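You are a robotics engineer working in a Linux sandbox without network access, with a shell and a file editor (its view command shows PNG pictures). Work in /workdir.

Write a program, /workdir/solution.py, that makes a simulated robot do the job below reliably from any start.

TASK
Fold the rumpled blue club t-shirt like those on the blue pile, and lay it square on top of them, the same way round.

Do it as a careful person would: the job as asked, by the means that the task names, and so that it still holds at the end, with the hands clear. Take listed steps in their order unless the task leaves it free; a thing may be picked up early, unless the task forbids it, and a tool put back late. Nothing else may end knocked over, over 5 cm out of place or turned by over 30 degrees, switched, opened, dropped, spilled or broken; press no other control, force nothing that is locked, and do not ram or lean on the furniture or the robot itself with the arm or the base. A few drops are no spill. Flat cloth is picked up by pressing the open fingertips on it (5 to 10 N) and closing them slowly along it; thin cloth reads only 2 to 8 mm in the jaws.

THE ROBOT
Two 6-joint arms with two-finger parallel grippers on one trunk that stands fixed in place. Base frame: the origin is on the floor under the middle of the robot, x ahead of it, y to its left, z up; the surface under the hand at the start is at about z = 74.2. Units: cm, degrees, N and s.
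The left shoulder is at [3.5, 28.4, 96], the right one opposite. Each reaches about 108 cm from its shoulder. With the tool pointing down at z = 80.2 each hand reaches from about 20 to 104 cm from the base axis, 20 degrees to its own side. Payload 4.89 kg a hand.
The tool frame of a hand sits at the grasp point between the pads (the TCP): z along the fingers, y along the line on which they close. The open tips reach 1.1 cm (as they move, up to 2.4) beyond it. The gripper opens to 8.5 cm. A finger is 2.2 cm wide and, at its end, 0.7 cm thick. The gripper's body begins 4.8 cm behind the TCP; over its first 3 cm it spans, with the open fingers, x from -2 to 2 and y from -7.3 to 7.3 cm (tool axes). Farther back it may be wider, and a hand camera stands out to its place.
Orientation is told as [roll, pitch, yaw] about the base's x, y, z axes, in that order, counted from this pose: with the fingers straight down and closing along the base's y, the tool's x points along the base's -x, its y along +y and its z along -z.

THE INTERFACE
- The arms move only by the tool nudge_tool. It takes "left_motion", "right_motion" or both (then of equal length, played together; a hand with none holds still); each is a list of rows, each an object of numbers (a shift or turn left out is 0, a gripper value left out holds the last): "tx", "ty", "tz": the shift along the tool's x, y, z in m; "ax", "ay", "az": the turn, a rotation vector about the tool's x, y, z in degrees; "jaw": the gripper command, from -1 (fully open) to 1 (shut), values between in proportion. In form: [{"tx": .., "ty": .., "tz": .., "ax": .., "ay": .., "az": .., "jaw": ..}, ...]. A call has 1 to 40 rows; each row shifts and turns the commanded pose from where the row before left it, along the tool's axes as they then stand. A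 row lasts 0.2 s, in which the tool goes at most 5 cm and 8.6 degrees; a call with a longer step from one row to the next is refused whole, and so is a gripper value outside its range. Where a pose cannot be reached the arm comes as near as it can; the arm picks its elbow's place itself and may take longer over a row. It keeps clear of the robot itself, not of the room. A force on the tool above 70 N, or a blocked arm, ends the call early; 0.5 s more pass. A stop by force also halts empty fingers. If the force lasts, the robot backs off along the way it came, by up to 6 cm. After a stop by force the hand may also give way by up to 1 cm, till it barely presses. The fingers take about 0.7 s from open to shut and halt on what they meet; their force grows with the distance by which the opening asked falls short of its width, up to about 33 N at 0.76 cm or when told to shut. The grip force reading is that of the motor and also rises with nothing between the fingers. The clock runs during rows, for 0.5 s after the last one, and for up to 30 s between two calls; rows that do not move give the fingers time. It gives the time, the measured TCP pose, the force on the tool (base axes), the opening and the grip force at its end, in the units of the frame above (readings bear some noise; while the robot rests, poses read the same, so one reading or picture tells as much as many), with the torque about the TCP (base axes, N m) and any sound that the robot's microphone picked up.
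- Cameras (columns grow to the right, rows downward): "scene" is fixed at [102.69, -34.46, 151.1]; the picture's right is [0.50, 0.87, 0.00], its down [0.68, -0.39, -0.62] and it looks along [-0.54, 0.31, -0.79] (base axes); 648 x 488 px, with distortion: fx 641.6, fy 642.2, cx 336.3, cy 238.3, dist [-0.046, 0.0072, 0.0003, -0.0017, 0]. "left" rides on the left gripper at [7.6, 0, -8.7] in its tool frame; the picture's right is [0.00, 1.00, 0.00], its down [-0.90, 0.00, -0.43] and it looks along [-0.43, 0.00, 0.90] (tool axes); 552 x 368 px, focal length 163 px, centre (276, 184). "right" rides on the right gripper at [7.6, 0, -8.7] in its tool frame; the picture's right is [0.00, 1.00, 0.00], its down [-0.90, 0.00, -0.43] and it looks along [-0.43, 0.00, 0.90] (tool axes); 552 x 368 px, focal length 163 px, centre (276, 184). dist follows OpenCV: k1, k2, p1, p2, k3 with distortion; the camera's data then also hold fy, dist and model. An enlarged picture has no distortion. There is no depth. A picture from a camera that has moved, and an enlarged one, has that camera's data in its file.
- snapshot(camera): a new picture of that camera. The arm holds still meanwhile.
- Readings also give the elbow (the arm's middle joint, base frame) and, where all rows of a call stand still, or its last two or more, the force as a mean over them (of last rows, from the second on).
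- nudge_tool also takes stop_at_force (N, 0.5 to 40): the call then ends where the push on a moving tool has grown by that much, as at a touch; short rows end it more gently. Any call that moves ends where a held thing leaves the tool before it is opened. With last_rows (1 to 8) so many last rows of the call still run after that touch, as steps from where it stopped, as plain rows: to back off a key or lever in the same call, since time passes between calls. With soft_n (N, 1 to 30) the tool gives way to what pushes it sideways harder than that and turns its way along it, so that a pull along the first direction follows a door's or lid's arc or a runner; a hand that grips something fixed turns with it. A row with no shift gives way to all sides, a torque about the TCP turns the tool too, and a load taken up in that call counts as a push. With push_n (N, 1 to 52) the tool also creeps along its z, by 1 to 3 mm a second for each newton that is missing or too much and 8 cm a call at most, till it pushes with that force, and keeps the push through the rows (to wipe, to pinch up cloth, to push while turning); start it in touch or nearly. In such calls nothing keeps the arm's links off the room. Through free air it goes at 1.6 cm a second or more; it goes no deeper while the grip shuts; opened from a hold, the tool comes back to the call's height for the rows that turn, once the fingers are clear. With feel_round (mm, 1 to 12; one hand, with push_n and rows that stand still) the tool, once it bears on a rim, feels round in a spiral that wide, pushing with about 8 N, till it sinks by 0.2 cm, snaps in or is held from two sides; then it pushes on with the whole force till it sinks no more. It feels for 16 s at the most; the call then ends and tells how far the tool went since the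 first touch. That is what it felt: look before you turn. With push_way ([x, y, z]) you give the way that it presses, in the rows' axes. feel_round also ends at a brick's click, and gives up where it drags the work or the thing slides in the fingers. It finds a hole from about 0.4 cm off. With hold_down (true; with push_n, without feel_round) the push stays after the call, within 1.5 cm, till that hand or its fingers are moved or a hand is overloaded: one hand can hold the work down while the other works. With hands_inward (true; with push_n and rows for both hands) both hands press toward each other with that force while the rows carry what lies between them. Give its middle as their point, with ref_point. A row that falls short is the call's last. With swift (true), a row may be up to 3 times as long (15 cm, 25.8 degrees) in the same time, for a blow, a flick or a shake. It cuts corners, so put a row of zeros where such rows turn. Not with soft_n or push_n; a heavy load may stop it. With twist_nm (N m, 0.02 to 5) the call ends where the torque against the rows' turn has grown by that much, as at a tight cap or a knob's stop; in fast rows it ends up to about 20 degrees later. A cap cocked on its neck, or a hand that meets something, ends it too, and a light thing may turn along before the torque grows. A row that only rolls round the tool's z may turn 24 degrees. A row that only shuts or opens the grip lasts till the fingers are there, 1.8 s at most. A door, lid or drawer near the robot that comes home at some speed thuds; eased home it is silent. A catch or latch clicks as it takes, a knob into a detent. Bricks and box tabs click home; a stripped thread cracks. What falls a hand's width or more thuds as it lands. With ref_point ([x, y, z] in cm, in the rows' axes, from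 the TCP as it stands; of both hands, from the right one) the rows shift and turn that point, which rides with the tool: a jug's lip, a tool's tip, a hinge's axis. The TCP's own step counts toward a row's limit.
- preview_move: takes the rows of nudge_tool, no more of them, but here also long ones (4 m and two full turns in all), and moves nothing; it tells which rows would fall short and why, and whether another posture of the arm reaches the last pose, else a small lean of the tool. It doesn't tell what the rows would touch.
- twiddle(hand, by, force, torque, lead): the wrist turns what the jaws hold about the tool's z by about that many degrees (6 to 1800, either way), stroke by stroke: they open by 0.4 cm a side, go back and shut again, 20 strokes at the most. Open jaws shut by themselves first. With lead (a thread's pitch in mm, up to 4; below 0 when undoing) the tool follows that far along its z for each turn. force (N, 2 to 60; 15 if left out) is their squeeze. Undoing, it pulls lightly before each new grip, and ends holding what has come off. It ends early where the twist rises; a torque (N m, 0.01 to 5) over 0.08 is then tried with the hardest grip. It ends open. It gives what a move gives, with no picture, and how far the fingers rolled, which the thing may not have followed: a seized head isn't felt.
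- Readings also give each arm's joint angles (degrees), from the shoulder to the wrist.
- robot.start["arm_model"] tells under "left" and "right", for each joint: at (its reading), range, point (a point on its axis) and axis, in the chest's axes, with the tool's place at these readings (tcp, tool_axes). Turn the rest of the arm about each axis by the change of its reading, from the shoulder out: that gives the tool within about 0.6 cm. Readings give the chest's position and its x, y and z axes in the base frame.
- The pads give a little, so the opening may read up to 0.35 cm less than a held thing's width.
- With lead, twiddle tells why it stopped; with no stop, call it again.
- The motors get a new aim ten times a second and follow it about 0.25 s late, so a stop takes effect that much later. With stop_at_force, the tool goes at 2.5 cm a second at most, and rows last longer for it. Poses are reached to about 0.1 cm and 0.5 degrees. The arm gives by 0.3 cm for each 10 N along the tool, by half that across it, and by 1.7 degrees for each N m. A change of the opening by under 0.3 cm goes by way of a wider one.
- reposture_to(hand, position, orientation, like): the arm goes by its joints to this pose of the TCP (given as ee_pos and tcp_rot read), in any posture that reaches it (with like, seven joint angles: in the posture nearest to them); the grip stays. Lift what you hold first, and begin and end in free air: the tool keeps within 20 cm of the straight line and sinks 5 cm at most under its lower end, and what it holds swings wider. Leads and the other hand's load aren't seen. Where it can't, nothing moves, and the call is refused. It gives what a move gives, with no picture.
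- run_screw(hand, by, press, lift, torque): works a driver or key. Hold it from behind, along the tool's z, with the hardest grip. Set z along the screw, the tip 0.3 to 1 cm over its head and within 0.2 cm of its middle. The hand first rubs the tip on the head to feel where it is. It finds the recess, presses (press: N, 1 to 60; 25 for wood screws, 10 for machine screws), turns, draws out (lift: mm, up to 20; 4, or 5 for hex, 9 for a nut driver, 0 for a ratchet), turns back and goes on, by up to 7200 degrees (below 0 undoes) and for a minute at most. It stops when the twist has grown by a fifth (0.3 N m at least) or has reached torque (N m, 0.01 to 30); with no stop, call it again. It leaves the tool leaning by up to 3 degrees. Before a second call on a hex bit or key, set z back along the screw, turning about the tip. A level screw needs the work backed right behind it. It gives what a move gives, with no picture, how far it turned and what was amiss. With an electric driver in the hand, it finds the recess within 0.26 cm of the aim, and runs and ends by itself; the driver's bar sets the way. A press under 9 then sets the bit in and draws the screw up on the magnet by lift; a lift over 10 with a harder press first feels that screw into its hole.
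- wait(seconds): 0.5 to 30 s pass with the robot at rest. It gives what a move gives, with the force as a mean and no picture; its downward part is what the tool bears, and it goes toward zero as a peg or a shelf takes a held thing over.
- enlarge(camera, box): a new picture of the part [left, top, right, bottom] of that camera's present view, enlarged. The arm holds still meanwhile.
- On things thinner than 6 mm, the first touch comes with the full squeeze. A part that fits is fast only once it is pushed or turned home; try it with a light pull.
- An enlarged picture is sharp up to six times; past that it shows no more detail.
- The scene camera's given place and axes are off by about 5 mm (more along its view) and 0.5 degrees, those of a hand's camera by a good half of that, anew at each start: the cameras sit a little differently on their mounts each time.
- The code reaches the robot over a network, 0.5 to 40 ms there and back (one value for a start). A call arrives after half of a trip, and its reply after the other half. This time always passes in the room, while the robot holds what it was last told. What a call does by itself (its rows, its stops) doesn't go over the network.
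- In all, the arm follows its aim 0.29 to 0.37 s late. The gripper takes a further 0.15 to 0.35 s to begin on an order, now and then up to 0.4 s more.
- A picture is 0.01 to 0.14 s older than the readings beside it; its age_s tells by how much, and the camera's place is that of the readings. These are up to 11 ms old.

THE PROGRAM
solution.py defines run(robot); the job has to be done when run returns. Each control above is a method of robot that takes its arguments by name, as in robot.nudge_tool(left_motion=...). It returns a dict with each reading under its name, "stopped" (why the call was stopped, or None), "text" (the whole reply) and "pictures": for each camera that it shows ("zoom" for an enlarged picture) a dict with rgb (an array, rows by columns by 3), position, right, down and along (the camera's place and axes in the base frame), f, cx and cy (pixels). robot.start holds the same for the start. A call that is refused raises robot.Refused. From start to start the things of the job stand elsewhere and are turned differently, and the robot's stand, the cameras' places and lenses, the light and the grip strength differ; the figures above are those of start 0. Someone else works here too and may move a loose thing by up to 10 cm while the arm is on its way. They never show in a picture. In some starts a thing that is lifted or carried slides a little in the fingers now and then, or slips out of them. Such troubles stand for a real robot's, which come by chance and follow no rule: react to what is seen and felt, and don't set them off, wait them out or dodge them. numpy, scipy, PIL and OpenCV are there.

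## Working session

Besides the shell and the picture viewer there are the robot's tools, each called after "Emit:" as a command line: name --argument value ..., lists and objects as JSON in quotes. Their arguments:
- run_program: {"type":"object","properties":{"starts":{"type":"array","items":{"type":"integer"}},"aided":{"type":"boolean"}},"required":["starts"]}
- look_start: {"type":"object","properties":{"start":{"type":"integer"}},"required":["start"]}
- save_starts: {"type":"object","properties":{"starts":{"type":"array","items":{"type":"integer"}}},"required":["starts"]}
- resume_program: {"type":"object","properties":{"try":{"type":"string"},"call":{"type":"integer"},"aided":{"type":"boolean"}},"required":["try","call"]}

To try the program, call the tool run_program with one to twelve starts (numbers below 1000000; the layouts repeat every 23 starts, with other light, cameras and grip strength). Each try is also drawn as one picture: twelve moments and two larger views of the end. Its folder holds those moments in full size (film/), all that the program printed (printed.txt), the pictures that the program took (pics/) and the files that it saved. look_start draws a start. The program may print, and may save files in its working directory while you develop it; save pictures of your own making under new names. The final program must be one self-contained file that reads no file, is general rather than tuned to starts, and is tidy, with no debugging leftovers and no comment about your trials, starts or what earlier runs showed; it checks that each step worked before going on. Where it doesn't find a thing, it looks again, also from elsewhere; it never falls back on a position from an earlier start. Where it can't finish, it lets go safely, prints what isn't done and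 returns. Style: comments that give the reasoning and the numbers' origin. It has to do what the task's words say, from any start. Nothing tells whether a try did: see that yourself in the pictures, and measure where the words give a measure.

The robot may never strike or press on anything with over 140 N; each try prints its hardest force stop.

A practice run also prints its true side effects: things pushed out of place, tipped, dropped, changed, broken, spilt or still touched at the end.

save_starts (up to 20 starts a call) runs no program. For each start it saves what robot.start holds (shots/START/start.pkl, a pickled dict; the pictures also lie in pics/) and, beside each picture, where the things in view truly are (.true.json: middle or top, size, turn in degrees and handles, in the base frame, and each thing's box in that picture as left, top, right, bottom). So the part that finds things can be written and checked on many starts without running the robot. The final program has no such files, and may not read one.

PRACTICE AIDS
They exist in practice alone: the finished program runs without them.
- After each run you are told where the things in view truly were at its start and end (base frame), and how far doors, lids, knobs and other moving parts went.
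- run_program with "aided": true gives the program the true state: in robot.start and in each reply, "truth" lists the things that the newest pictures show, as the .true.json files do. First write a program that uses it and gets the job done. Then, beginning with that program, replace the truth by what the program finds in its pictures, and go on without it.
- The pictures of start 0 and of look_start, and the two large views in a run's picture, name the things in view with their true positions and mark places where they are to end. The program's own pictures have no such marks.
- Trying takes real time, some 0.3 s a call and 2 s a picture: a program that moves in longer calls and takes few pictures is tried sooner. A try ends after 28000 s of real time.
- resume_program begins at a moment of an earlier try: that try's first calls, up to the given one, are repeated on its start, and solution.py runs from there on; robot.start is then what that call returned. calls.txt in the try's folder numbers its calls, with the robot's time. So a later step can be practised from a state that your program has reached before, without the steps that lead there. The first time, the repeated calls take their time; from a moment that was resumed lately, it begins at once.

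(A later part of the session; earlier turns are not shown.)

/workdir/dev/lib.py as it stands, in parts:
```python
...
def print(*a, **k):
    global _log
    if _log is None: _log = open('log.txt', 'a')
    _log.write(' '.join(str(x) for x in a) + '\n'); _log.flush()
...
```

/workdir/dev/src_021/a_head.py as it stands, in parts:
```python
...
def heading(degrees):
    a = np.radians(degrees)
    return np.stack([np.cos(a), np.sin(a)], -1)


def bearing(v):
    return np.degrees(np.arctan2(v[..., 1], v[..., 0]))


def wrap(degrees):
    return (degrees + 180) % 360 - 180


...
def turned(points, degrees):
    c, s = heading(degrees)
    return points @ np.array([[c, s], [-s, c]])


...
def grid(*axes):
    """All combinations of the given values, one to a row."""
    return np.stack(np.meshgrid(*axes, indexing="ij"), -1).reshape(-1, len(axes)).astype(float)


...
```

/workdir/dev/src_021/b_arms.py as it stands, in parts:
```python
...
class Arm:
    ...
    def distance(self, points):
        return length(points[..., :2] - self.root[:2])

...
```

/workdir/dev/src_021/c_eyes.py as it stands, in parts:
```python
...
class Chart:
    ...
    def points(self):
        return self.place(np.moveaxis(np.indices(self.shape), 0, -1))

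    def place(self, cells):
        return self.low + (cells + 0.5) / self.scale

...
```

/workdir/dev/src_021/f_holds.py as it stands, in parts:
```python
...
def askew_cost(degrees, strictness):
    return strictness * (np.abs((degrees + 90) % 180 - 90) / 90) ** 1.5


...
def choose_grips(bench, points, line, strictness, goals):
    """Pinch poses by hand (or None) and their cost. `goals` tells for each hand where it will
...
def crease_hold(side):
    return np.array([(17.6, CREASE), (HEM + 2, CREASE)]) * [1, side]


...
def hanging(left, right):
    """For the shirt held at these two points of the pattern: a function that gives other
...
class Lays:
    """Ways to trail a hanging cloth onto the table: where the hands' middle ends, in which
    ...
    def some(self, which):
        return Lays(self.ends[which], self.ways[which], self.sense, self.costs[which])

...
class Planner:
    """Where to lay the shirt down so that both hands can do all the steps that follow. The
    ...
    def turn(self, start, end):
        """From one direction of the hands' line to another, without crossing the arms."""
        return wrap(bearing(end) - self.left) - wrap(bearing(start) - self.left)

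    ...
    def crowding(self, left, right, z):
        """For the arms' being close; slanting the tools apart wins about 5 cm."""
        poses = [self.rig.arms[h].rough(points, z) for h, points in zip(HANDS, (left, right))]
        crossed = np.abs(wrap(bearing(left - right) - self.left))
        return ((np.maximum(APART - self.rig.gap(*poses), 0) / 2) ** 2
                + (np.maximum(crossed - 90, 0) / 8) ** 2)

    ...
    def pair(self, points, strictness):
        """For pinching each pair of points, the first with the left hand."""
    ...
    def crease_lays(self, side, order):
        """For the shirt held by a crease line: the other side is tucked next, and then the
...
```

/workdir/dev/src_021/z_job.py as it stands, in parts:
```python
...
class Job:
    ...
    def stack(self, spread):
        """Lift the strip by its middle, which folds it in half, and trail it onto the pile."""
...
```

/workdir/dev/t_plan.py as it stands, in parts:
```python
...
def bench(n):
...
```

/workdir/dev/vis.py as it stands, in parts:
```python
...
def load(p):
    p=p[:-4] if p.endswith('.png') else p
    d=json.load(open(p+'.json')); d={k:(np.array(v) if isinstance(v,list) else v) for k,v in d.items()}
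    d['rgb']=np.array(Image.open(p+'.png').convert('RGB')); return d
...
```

View /workdir/dev/m.png

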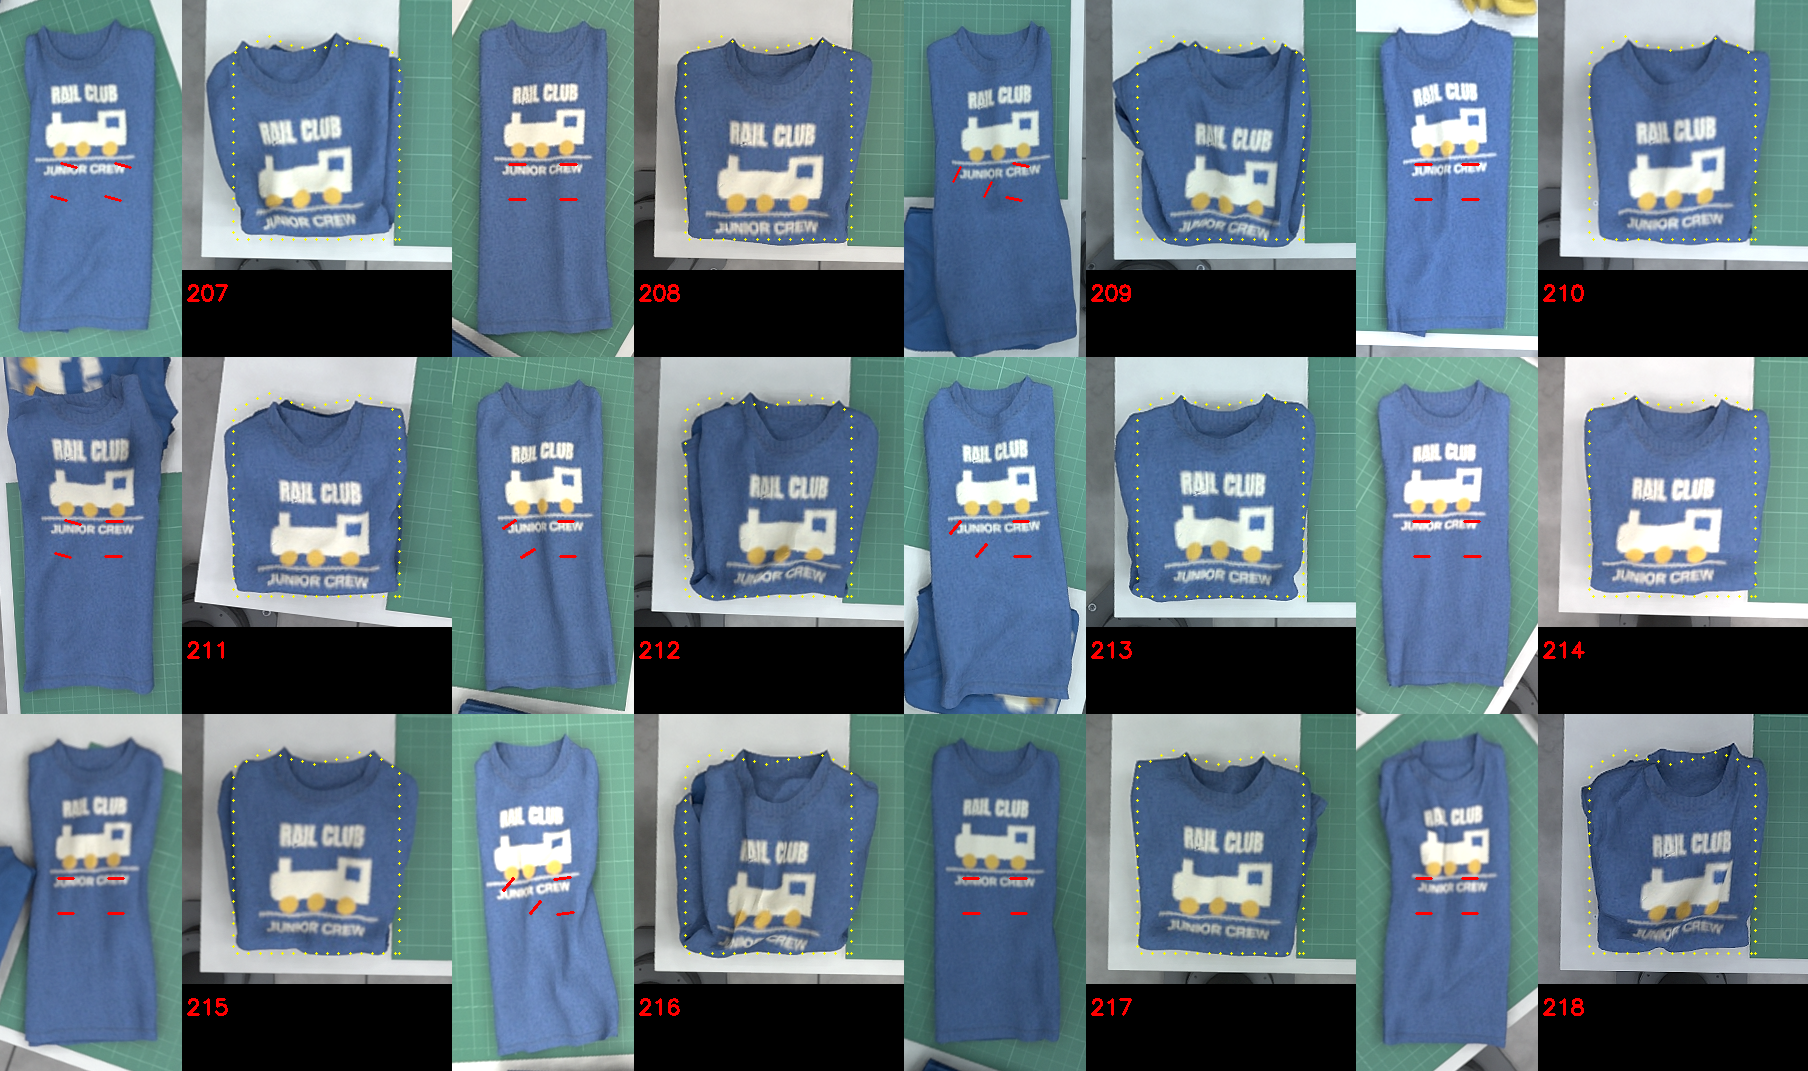

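```bash
cd /workdir; cat dev/t_plan.py dev/off.py; sed -n 80,120p dev/fake.py; for s in 207 212 216; do grep -a "option crease\|option tuck\|halving" runs/021_start$s/log.txt | tail -12 | cut -c1-200; echo; done
```

```text
import sys; sys.path.insert(0,'/workdir/dev')
from off import *
import col, time, itertools
def bench(n):
    class R: start=pickle.load(open(f'/workdir/shots/{n}/start.pkl','rb'))
    O,Rm,h=col.frame(n); rig=S.Rig(R); rig.set_frame(O,S.bearing(Rm[:,0]))
    b=S.Bench.__new__(S.Bench); b.rig=rig; b.far=S.vec(42.6,-55.7); b.mat=S.corners(S.vec(0,-55.7),S.vec(42.6,0)); b.pile=S.Pose2(0,[2.45,10.1])
    c=(np.array(h['centre'][:2])-O)@Rm; b.chart=S.Chart(S.vec(-35,-110),S.vec(92,62),1)
    heap=c+S.heading(np.arange(0,360,30))*[10,13]
    b.room=np.minimum(b.chart.outside(b.chart.fill(b.mat))-1.5,b.chart.outside(b.chart.fill(heap))-2)
    for a in rig.arms.values(): a.ground=b.ground
    return b
def show(n,L):
    k=np.argmin(L.costs); return f'{n} {L.costs[k]:.1f}@{L.ends[k].round().astype(int).tolist()}>{S.bearing(L.ways[k]):.0f}'
if __name__=='__main__':
  for n in map(int,sys.argv[1:]):
    P=S.Planner(bench(n)); t=time.time(); so=list(itertools.product((1,-1),repeat=2))
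    print(n,'crease',' '.join(show(f'{s},{k}',P.crease_lays(s,k)) for s,k in so),f'{time.time()-t:.1f}s')
    print('  up',' '.join(show(f'{s},{k}',P.flank_lays(s,k,True)) for s,k in so),f'{time.time()-t:.1f}s')
    print('  down',' '.join(show(f'{s},{k}',P.flank_lays(s,k,False)) for s,k in so),f'{time.time()-t:.1f}s')
    print('  ends',' '.join(show(s,P.ends_lays(s)) for s in (1,-1)),' '.join(show(h,P.cone_lays(h)) for h in S.HANDS),f'{time.time()-t:.1f}s',flush=True)
import sys, os, glob, pickle, re, json, numpy as np, cv2
sys.path.insert(0,'/workdir'); os.chdir('/workdir')
import solution as S
from PIL import Image
S.dev=lambda *a: None
def view(f, **k):
    d=pickle.load(open(f,'rb')); d.update(k); return S.View(d['camera'], d['low'], d['high'], d['z'], d['scale'])
def px(v,p): c=v.cells(np.atleast_2d(p)); return np.int32(np.round(np.c_[v.shape[1]-1-c[:,1], v.shape[0]-1-c[:,0]]))
def img(v): return np.ascontiguousarray(v.rgb[::-1,::-1])
def sheet(ims, cols, out='dev/m.png', W=None):
    if W: ims=[cv2.resize(a,(W,int(a.shape[0]*W/a.shape[1])),interpolation=cv2.INTER_AREA) for a in ims]
    H=max(a.shape[0] for a in ims); W=max(a.shape[1] for a in ims)
    ims=[np.pad(a,((0,H-a.shape[0]+2),(0,W-a.shape[1]+2),(0,0))) for a in ims]
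    while len(ims)%cols: ims.append(ims[0]*0)
    Image.fromarray(np.vstack([np.hstack(ims[i:i+cols]) for i in range(0,len(ims),cols)])).save(out)
def label(im,t,row=0):
    cv2.putText(im,t,(3,13+14*row),0,0.42,(0,0,0),3);cv2.putText(im,t,(3,13+14*row),0,0.42,(255,255,255),1)
def draw_fold(im, v, f):
    E=S.PATTERN.edge; top=(f.beyond(E)>0)==f.flap_on_top
    for q,t in zip(px(v,f.where(E)),top): cv2.circle(im,tuple(q),1,(255,255,0) if t else (255,60,60),-1)
    for p,c in (((S.NECK,0),(255,0,255)),((S.HEM,S.FLANK),(0,255,255)),((S.HEM,-S.FLANK),(0,255,255))): cv2.circle(im,tuple(px(v,f.where(np.array(p,float)))[0]),4,c,1)
            for lv in np.unique(np.round(L)):
                m=np.round(L[o])==lv; a=np.zeros((600,700),np.uint8); a[ij[m,0],ij[m,1]]=1; a=cv2.morphologyEx(a,cv2.MORPH_CLOSE,np.ones((5,5))); tex[cv2.dilate(a,np.ones((3,3)))>0]=(25,35,60); tex[a>0]=(50,72,120)
                m&=(F&ink)[o]; a=a*0; a[ij[m,0],ij[m,1]]=1; tex[cv2.morphologyEx(a,cv2.MORPH_CLOSE,np.ones((3,3)))>0]=210
            q=np.float32((hit(z)+[20,80])*5-.5); t=cv2.remap(tex,q[...,1],q[...,0],cv2.INTER_NEAREST); im[t.any(-1)]=t[t.any(-1)]
        top=any(n.startswith('STACK') for n in s.notes)
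        if not top: paint((s.W-s.O)@s.R,s.L,s.F,INK,74.6)
        m=(abs(P[:,1])<9.4)&(P[:,0]>-.9); paint(P[m]+[2.45,10.1],np.zeros(m.sum()),np.ones(m.sum(),bool),INK[m],77.8)
        if top: paint((s.W-s.O)@s.R,s.L,s.F,INK,79.5)
        c['rgb']=im; return dict(pictures=dict(zoom=c))
if __name__=='__main__':
  for n in map(int,sys.argv[1:]):
    f=Fake(n); d=f'/workdir/runs/fake_start{n}'; shutil.rmtree(d,ignore_errors=True); os.makedirs(d); os.chdir(d)
    sp=importlib.util.spec_from_file_location('solution','/workdir/solution.py'); S=importlib.util.module_from_spec(sp); sys.modules['solution']=S; sp.loader.exec_module(S)
    init=S.Rig.__init__
    def hook(self,r): init(self,r); S._rig=self
    S.Rig.__init__=hook; t=time.time()
    try: S.run(f)
    except Exception: traceback.print_exc()
    steps=[(l.split()[1] if l[0]=='S' else l.strip()[:40]) for l in open('log.txt') if l.startswith(('STEP','MISHAP'))]
    print(n,f'{f.t:.0f}s cpu{time.time()-t:.0f} gap{f.mingap:.0f}',' '.join(steps),f.notes[:4],flush=True)
  option crease [[28.6, -6.3], [26.9, -40.7]] own 12.4 lay 7.4 [22.5, -24.0] 0.0 turn 2.8 estimate 0.1 strain 0.2
  option tuck [[7.3, -42.8], [8.6, -8.1]] 0.0
  option crease [[21.5, -8.5], [35.6, -43.3]] own 0.0 lay 7.5 [33.0, -30.0] -20.0 turn -42.0 estimate 0.0 strain 0.3
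  option tuck [[25.6, -7.3], [13.0, -42.8]] 0.3
  halving [5.9] None [5.9]

  option crease [[21.4, -2.7], [24.8, -33.4]] own 1.3 lay 5.7 [22.5, -22.5] 10.0 turn 3.6 estimate 0.9 strain 0.8
  option tuck [[11.2, -42.4], [4.8, -5.4]] 0.1
  halving [4.4] None [4.4]

  option crease [[32.2, -18.2], [6.0, -44.3]] own 0.0 lay 6.6 [22.5, -22.5] 0.0 turn 45.1 estimate 2.2 strain 2.3
  option tuck [[9.2, -41.0], [8.6, -4.5]] 0.2
  halving [5.2] None [5.2]
```

```bash
cd /workdir; cat > dev/t_half.py <<'E'
# exact halving grips for the planner's crease lays
import sys; sys.path.insert(0,'/workdir/dev')
from t_plan import *
def exact(P,pts):
    line=pts[0]-pts[1]; b=P.bench; lay=S.Lays(b.pile.place([S.HALFWAY+2,0]),-S.heading(0),-1,0); turn=P.turn(line,lay.lines); sp=S.turned(line,turn)/2
    g,c=S.choose_grips(b,dict(zip(S.HANDS,pts)),line,15,dict(left=(lay.ends+sp,turn),right=(lay.ends-sp,turn)))
    if not g: return 'none'
    return f'{c:.1f} ask '+','.join(f'{(p[3]-S.bearing(line)+90)%180-90:.0f}' for p in g.values())+f' turn {turn:.0f}'
for n in map(int,sys.argv[1:]):
    P=S.Planner(bench(n)); print('layout',n,'roots',[P.rig.arms[h].root[:2].round() for h in S.HANDS],'left',round(P.left))
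    for s,k in itertools.product((1,-1),repeat=2):
        L=P.crease_lays(s,k); hang,_=S.hanging(*S.crease_hold(s)[::k])
        for i in np.argsort(L.costs)[:7]:
            if L.costs[i]>20: break
            l=L.some(i); pts=l.place(hang(np.array([(S.HALFWAY,3.9),(S.HALFWAY,-3.9)])))
            print(f'  {s:2d},{k:2d} {l.costs:.1f}',l.ends,round(S.bearing(l.ways)),'collar',round(S.wrap(S.bearing(pts[0]-pts[1])-90)),exact(P,pts))
E
python3 dev/t_half.py 0 7 5 9 1 2
```

```text
layout 0 roots [array([-31.,  63.]), array([-31., -21.])] left 90
   1, 1 12.2 [  0. -33.] 180 collar 90 12.6 ask -45,0 turn -90
   1, 1 14.0 [ 12.  -28.5] -170 collar 100 12.6 ask -45,0 turn -100
   1, 1 14.7 [  1.5 -27. ] 170 collar 80 7.4 ask -15,0 turn -80
   1,-1 7.5 [ 22.5 -22.5] 0 collar -90 16.5 ask 75,0 turn 90
   1,-1 7.6 [ 22.5 -22.5] 10 collar -80 14.0 ask 60,0 turn 80
   1,-1 9.0 [ 28.5 -21. ] 20 collar -70 17.1 ask 75,0 turn 70
   1,-1 10.2 [ 30. -18.] 30 collar -60 13.3 ask 60,0 turn 60
   1,-1 10.6 [ 28.5 -16.5] 40 collar -50 10.1 ask 45,0 turn 50
   1,-1 12.8 [ 27.  -13.5] 50 collar -40 6.4 ask 15,0 turn 40
   1,-1 13.2 [ 22.5 -27. ] -10 collar -100 22.1 ask -90,-0 turn 100
  -1, 1 7.5 [ 33. -30.] -20 collar 70 7.4 ask -15,-15 turn -70
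  -1, 1 8.1 [ 36. -27.] -10 collar 80 9.8 ask -30,0 turn -80
  -1, 1 9.3 [ 36.  -25.5] 0 collar 90 13.0 ask -45,0 turn -90
  -1, 1 12.9 [ 36.  -22.5] 10 collar 100 13.0 ask -45,0 turn -100
  -1, 1 14.3 [ 30. -30.] -30 collar 60 5.1 ask 0,-15 turn -60
  -1,-1 2.7 [ 18.  -28.5] -100 collar -10 3.4 ask 0,0 turn 10
  -1,-1 2.8 [ 16.5 -30. ] -110 collar -20 3.6 ask 0,0 turn 20
  -1,-1 4.0 [ 15.  -31.5] -120 collar -30 5.6 ask 15,-0 turn 30
  -1,-1 4.3 [ 21.  -25.5] -90 collar 0 3.4 ask 0,-0 turn 0
  -1,-1 5.3 [ 13.5 -33. ] -130 collar -40 8.3 ask 30,0 turn 40
  -1,-1 5.8 [  0.  -22.5] 180 collar -90 14.0 ask 60,0 turn 90
  -1,-1 6.1 [  1.5 -27. ] -170 collar -80 13.3 ask 60,0 turn 80
layout 7 roots [array([-21.,  53.]), array([-21., -31.])] left 90
   1, 1 12.2 [21.  0.] 100 collar 10 3.4 ask 0,0 turn -10
   1, 1 12.9 [19.5  3. ] 120 collar 30 3.4 ask 0,-0 turn -30
   1, 1 13.4 [21.  6.] 110 collar 20 2.8 ask 0,0 turn -20
   1, 1 17.9 [ 13.5 -36. ] 180 collar 90 7.6 ask -15,0 turn -90
   1, 1 19.6 [ 16.5 -37.5] -170 collar 100 9.8 ask -30,0 turn -100
   1,-1 5.0 [ 33. -21.] 20 collar -70 4.4 ask 15,0 turn 70
   1,-1 5.1 [ 36.  -25.5] 10 collar -80 10.1 ask 45,0 turn 80
   1,-1 6.6 [ 39. -27.] 0 collar -90 15.2 ask -60,0 turn 90
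   1,-1 7.3 [ 31.5 -19.5] 30 collar -60 3.4 ask 0,0 turn 60
   1,-1 10.6 [ 28.5 -16.5] 40 collar -50 3.4 ask 0,0 turn 50
   1,-1 10.8 [21.  -1.5] 90 collar 0 3.4 ask 0,-0 turn 0
   1,-1 12.4 [24.  -4.5] 80 collar -10 3.4 ask 0,-0 turn 10
  -1, 1 11.9 [ 40.5 -34.5] 0 collar 90 8.5 ask -15,0 turn -90
  -1, 1 13.4 [ 37.5 -36. ] -10 collar 80 6.9 ask 0,0 turn -80
  -1, 1 16.3 [ 37.5 -33. ] 10 collar 100 9.8 ask -30,0 turn -100
  -1,-1 3.4 [ 10.5 -31.5] -150 collar -60 3.9 ask 0,0 turn 60
  -1,-1 3.5 [  9.  -25.5] -170 collar -80 5.0 ask 15,0 turn 80
  -1,-1 3.7 [  9. -30.] -160 collar -70 5.0 ask 15,0 turn 70
  -1,-1 4.0 [ 13.5 -33. ] -140 collar -50 3.4 ask 0,0 turn 50
  -1,-1 4.3 [ 21.  -31.5] -90 collar 0 3.4 ask 0,0 turn 0
  -1,-1 4.7 [ 10.5 -24. ] 180 collar -90 6.6 ask 30,0 turn 90
  -1,-1 4.7 [ 15. -33.] -130 collar -40 3.4 ask 0,0 turn 40
layout 5 roots [array([ 2., 72.]), array([-58.,  12.])] left 45
   1, 1 15.5 [18.  0.] 110 collar 20 3.6 ask 0,-0 turn -20
   1, 1 17.3 [18.  0.] 100 collar 10 3.6 ask 0,-0 turn -10
   1, 1 17.4 [16.5  0. ] 120 collar 30 3.6 ask 0,0 turn -30
   1,-1 5.6 [ 22.5 -22.5] 10 collar -80 7.3 ask 30,0 turn 80
   1,-1 5.7 [ 24.  -22.5] 0 collar -90 9.5 ask 45,0 turn 90
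   1,-1 5.9 [ 25.5 -21. ] 20 collar -70 6.8 ask 30,0 turn 70
   1,-1 7.3 [ 25.5 -27. ] -10 collar -100 14.3 ask 60,-0 turn 100
   1,-1 7.4 [ 25.5 -18. ] 30 collar -60 4.7 ask 15,0 turn 60
   1,-1 11.0 [ 25.5 -30. ] -20 collar -110 19.8 ask -75,0 turn 110
   1,-1 11.5 [ 25.5 -16.5] 40 collar -50 3.6 ask 0,0 turn 50
  -1, 1 7.7 [ 21.  -25.5] -90 collar 0 3.6 ask 0,-0 turn 0
  -1, 1 12.9 [ 27.  -34.5] -50 collar 40 5.9 ask 0,0 turn -40
  -1, 1 13.6 [ 27.  -37.5] -40 collar 50 14.3 ask -30,45 turn -50
  -1, 1 14.3 [ 25.5 -33. ] -60 collar 30 4.8 ask 0,0 turn -30
  -1, 1 14.9 [ 22.5 -28.5] -80 collar 10 3.8 ask 0,0 turn -10
  -1, 1 17.3 [ 25.5 -30. ] -70 collar 20 4.5 ask 0,0 turn -20
  -1, 1 18.2 [ 25.5 -36. ] -30 collar 60 14.1 ask -30,45 turn -60
  -1,-1 9.6 [  0. -21.] 180 collar -90 6.6 ask 30,0 turn 90
  -1,-1 11.0 [  1.5 -21. ] 170 collar -100 9.8 ask 45,0 turn 100
  -1,-1 15.0 [  4.5 -19.5] 160 collar -110 13.0 ask 60,-0 turn 110
  -1,-1 15.0 [  1.5 -25.5] -170 collar -80 6.8 ask 30,-0 turn 80
  -1,-1 17.4 [  7.5 -18. ] 150 collar -120 15.7 ask -60,0 turn 120
layout 9 roots [array([-3., 72.]), array([-62.,  12.])] left 45
   1, 1 15.1 [18.  0.] 120 collar 30 9.0 ask 0,-45 turn -30
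   1, 1 18.0 [18.  0.] 110 collar 20 4.5 ask 0,-15 turn -20
   1,-1 6.6 [ 22.5 -22.5] 0 collar -90 9.8 ask 45,0 turn 90
   1,-1 6.8 [ 22.5 -22.5] 10 collar -80 9.5 ask 45,0 turn 80
   1,-1 8.4 [ 24. -27.] -10 collar -100 17.3 ask 75,0 turn 100
   1,-1 12.7 [ 25.5 -28.5] -20 collar -110 18.9 ask -75,0 turn 110
   1,-1 13.7 [ 22.5 -19.5] 20 collar -70 5.8 ask 15,0 turn 70
   1,-1 17.9 [ 27. -30.] -30 collar -120 20.7 ask -75,0 turn 120
  -1, 1 12.1 [ 19.5 -24. ] -90 collar 0 3.6 ask 0,0 turn 0
  -1, 1 14.5 [ 27. -33.] -50 collar 40 14.5 ask 0,60 turn -40
  -1, 1 16.4 [ 27. -36.] -40 collar 50 19.7 ask -15,75 turn -50
  -1, 1 16.9 [ 24. -24.] -80 collar 10 9.0 ask 0,-45 turn -10
  -1, 1 17.6 [ 24.  -28.5] -70 collar 20 6.5 ask 0,15 turn -20
  -1, 1 17.8 [ 25.5 -31.5] -60 collar 30 7.7 ask 0,15 turn -30
  -1,-1 17.8 [  0. -21.] 180 collar -90 7.3 ask 30,-0 turn 90
  -1,-1 19.8 [  0. -21.] 170 collar -100 10.4 ask 45,0 turn 100
layout 1 roots [array([12., 72.]), array([-47.,  12.])] left 45
   1, 1 11.3 [18.  0.] 100 collar 10 3.6 ask 0,-0 turn -10
   1, 1 11.9 [16.5  0. ] 110 collar 20 3.6 ask 0,-0 turn -20
   1, 1 15.9 [16.5 -1.5] 120 collar 30 3.6 ask 0,0 turn -30
   1, 1 16.5 [21.  0.] 90 collar 0 3.6 ask 0,0 turn 0
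   1, 1 18.0 [  7.5 -24. ] 150 collar 60 7.6 ask -15,0 turn -60
   1, 1 20.0 [ 10.5 -21. ] 140 collar 50 4.7 ask 0,-15 turn -50
   1,-1 3.4 [ 28.5 -19.5] 30 collar -60 4.2 ask 0,0 turn 60
   1,-1 3.5 [ 28.5 -18. ] 40 collar -50 3.6 ask 0,0 turn 50
   1,-1 3.9 [ 25.5 -21. ] 20 collar -70 4.9 ask 15,0 turn 70
   1,-1 4.4 [ 24.  -22.5] 10 collar -80 6.6 ask 30,0 turn 80
   1,-1 4.9 [ 27.  -22.5] 0 collar -90 7.3 ask 30,0 turn 90
   1,-1 6.2 [ 27. -27.] -10 collar -100 13.1 ask 60,-0 turn 100
   1,-1 9.4 [ 27. -15.] 50 collar -40 3.6 ask 0,0 turn 40
  -1, 1 6.0 [ 21.  -25.5] -90 collar 0 3.6 ask 0,-0 turn 0
  -1, 1 8.6 [ 27. -39.] -40 collar 50 7.5 ask -15,-15 turn -50
  -1, 1 8.6 [ 27. -39.] -50 collar 40 5.7 ask 0,-15 turn -40
  -1, 1 9.6 [ 16.5 -27. ] -100 collar -10 3.6 ask 0,0 turn 10
  -1, 1 11.1 [ 25.5 -36. ] -60 collar 30 3.6 ask 0,-0 turn -30
  -1, 1 11.3 [ 22.5 -31.5] -80 collar 10 3.6 ask 0,0 turn -10
  -1, 1 12.5 [ 24.  -34.5] -70 collar 20 3.6 ask 0,-0 turn -20
  -1,-1 4.6 [  1.5 -27. ] -170 collar -80 6.8 ask 30,0 turn 80
  -1,-1 4.8 [  1.5 -22.5] 180 collar -90 6.6 ask 30,0 turn 90
  -1,-1 5.2 [  4.5 -28.5] -160 collar -70 5.2 ask 15,-0 turn 70
  -1,-1 5.4 [  3.  -22.5] 170 collar -100 9.8 ask 45,0 turn 100
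  -1,-1 5.8 [ 12. -33.] -130 collar -40 3.6 ask 0,0 turn 40
  -1,-1 6.0 [ 10.5 -31.5] -140 collar -50 3.8 ask 0,0 turn 50
  -1,-1 6.0 [  7.5 -30. ] -150 collar -60 4.2 ask 0,0 turn 60
layout 2 roots [array([-36.,  78.]), array([-36.,  -6.])] left 90
   1,-1 15.9 [ 22.5 -22.5] 10 collar -80 none
   1,-1 16.8 [ 21. -24.] 0 collar -90 none
   1,-1 18.0 [ 30. -21.] 20 collar -70 none
```

```bash
cd /workdir; python3 dev/all.py 021 300 6 217
```

```text
(no output)
```

View /workdir/dev/m.png

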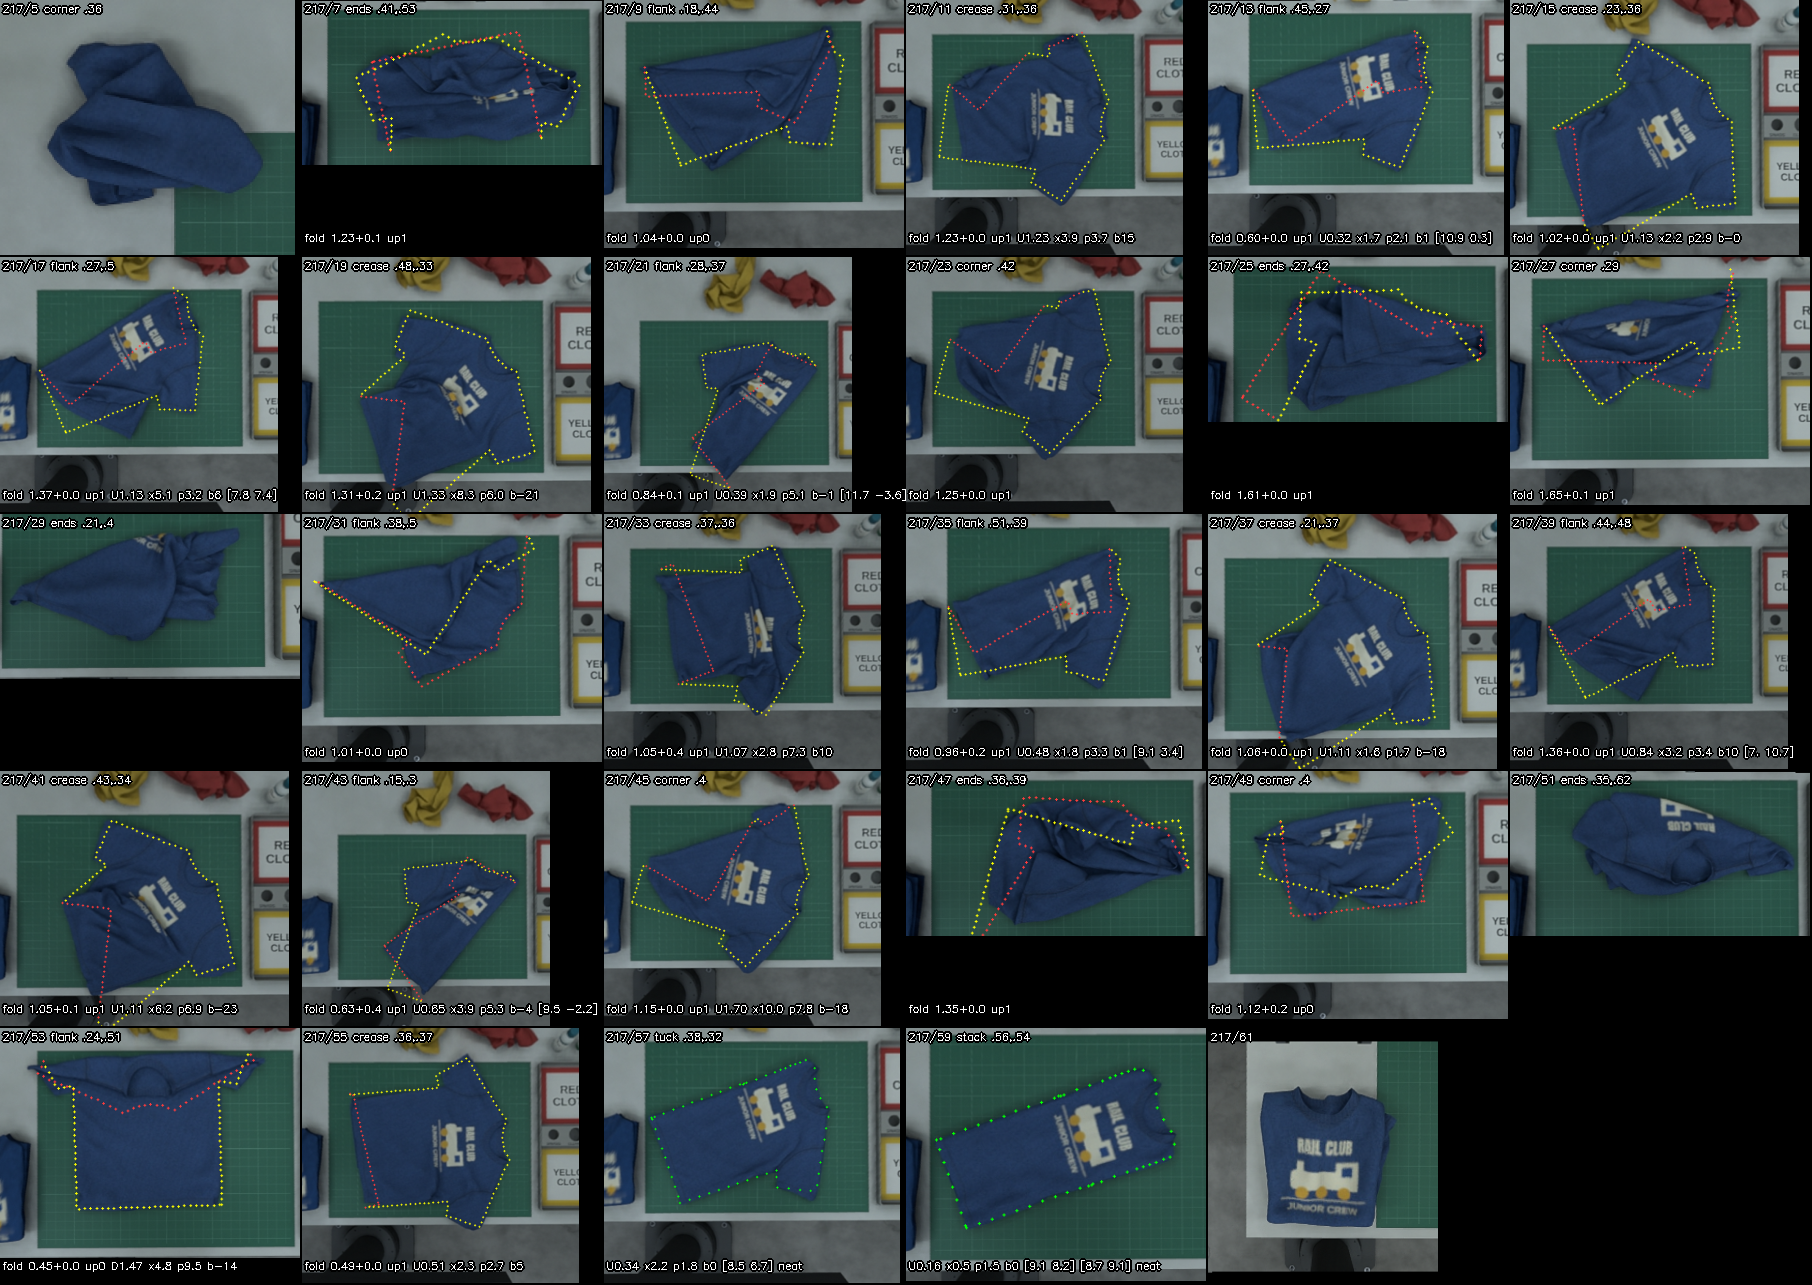

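```bash
cd /workdir; cat > dev/t_cal.py <<'E'
import sys; sys.path.insert(0,'/workdir/dev')
from t_plan import *
rng=np.random.default_rng(0); D=[]
for n in (0,7,5,9,1,2,4,10):
    P=S.Planner(bench(n)); b=P.bench
    for _ in range(350):
        m=np.array([rng.uniform(6,34),rng.uniform(-38,2)]); a=rng.uniform(-115,115); e=S.heading(a+90); pts=np.array([m+3.9*e,m-3.9*e])
        if max(P.rig.arms[h].distance(p) for h,p in zip(S.HANDS,pts))>104: continue
        lay=S.Lays(b.pile.place([S.HALFWAY+2,0]),-S.heading(0),-1,0); turn=P.turn(e,lay.lines); sp=S.turned(7.8*e,turn)/2
        g,c=S.choose_grips(b,dict(zip(S.HANDS,pts)),e,15,dict(left=(lay.ends+sp,turn),right=(lay.ends-sp,turn)))
        ask=[(p[3]-a)%180-90 for p in g.values()] if g else [90,90]
        lean=[p[4:]@(k*-e) for k,p in zip((1,-1),g.values())] if g else [0,0]
        D.append([n,*m,a,min(c,60),*ask,*lean])
pickle.dump(np.array(D),open('/workdir/dev/cal.pkl','wb')); print(len(D))
E
time python3 dev/t_cal.py; cat > dev/t_cal2.py <<'E'
import sys; sys.path.insert(0,'/workdir/dev')
from t_plan import *
D=pickle.load(open('/workdir/dev/cal.pkl','rb')); Ps={n:S.Planner(bench(n)) for n in np.unique(D[:,0]).astype(int)}
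ok=D[:,4]<30; print('sum of leans apart',np.percentile(D[ok,7]+D[ok,8],[5,25,50,75,95]).round())
def close(self,points,tot=35,R=89,gain=.42,w=1):
    askew,lean=S.grid(np.arange(-75,91,15),np.arange(-40,41,5)).T; shares=np.arange(tot-40,41,5); costs=[]
    for hand,(here,other) in zip(S.HANDS,(points.swapaxes(0,1),points[:,::-1].swapaxes(0,1))):
        arm=self.rig.arms[hand]; out=S.bearing(here-arm.root[:2])-S.bearing(other-here)
        lack=arm.distance(here)[:,None]-R-gain*lean*np.cos(np.radians(askew-out[:,None]))
        cost=S.askew_cost(askew,15)+(lean/20)**2+w*np.maximum(lack,0)**2
        costs.append(np.array([cost[:,lean*np.cos(np.radians(askew))>=s-.01].min(1) for s in shares]))
    return np.min(costs[0]+costs[1][::-1],0)
def ev(f):
    est=np.zeros(len(D))
    for n,P in Ps.items():
        k=D[:,0]==n; e=S.heading(D[k,3]+90); est[k]=f(P,D[k,1:3],e)
    return est
pts=lambda m,e,h:np.stack([m+h*e,m-h*e],1)
def rep(name,est):
    a,b=np.minimum(est,20),np.minimum(D[:,4],20); bad=np.abs(D[:,5:7]).max(1)>20; 
    print(name,'corr %.3f'%np.corrcoef(a,b)[0,1],'rms %.2f'%np.std(a-b),'bias %.1f'%np.mean(a-b),' bad among lowest 30%%: %.2f, 45%%: %.2f (all %.2f)'%(bad[a<=np.percentile(a,30)].mean(),bad[a<=np.percentile(a,45)].mean(),bad.mean()))
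if __name__=='__main__':
  rep('old',ev(lambda P,m,e:P.pair(pts(m,e,4.9),5)))
  rep('old15',ev(lambda P,m,e:P.pair(pts(m,e,4.9),15)))
  for tot in (30,35,40):
    for R in (87,89,90):
      for cw in (0,1):
        rep(f'new {tot} {R} {cw}',ev(lambda P,m,e:close(P,pts(m,e,3.9),tot,R)+cw*P.crowding(m+6.5*e,m-6.5*e,S.TABLE)))
E
python3 dev/t_cal2.py
```

```text
2061
sum of leans apart [28. 34. 35. 35. 60.]
old corr 0.380 rms 7.37 bias 1.0  bad among lowest 30%: 0.07, 45%: 0.14 (all 0.31)
old15 corr 0.431 rms 7.04 bias 1.4  bad among lowest 30%: 0.07, 45%: 0.11 (all 0.31)
new 30 87 0 corr 0.691 rms 4.31 bias -3.4  bad among lowest 30%: 0.13, 45%: 0.13 (all 0.31)
new 30 87 1 corr 0.566 rms 6.34 bias 1.2  bad among lowest 30%: 0.09, 45%: 0.08 (all 0.31)
new 30 89 0 corr 0.685 rms 4.17 bias -4.1  bad among lowest 30%: 0.13, 45%: 0.13 (all 0.31)
new 30 89 1 corr 0.541 rms 6.48 bias 0.7  bad among lowest 30%: 0.09, 45%: 0.09 (all 0.31)
new 30 90 0 corr 0.675 rms 4.19 bias -4.5  bad among lowest 30%: 0.13, 45%: 0.13 (all 0.31)
new 30 90 1 corr 0.524 rms 6.57 bias 0.4  bad among lowest 30%: 0.09, 45%: 0.09 (all 0.31)
new 35 87 0 corr 0.688 rms 4.43 bias -2.7  bad among lowest 30%: 0.13, 45%: 0.13 (all 0.31)
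new 35 87 1 corr 0.563 rms 6.33 bias 1.6  bad among lowest 30%: 0.09, 45%: 0.08 (all 0.31)
new 35 89 0 corr 0.692 rms 4.19 bias -3.6  bad among lowest 30%: 0.13, 45%: 0.13 (all 0.31)
new 35 89 1 corr 0.543 rms 6.42 bias 1.1  bad among lowest 30%: 0.09, 45%: 0.08 (all 0.31)
new 35 90 0 corr 0.685 rms 4.17 bias -3.9  bad among lowest 30%: 0.13, 45%: 0.13 (all 0.31)
new 35 90 1 corr 0.531 rms 6.49 bias 0.8  bad among lowest 30%: 0.09, 45%: 0.09 (all 0.31)
new 40 87 0 corr 0.674 rms 4.59 bias -2.2  bad among lowest 30%: 0.12, 45%: 0.12 (all 0.31)
new 40 87 1 corr 0.556 rms 6.31 bias 2.0  bad among lowest 30%: 0.09, 45%: 0.08 (all 0.31)
new 40 89 0 corr 0.688 rms 4.27 bias -3.0  bad among lowest 30%: 0.12, 45%: 0.12 (all 0.31)
new 40 89 1 corr 0.540 rms 6.38 bias 1.5  bad among lowest 30%: 0.09, 45%: 0.08 (all 0.31)
new 40 90 0 corr 0.689 rms 4.18 bias -3.3  bad among lowest 30%: 0.12, 45%: 0.12 (all 0.31)
new 40 90 1 corr 0.529 rms 6.44 bias 1.2  bad among lowest 30%: 0.09, 45%: 0.08 (all 0.31)
real	0m45.177s
user	0m42.621s
sys	0m2.720s
```

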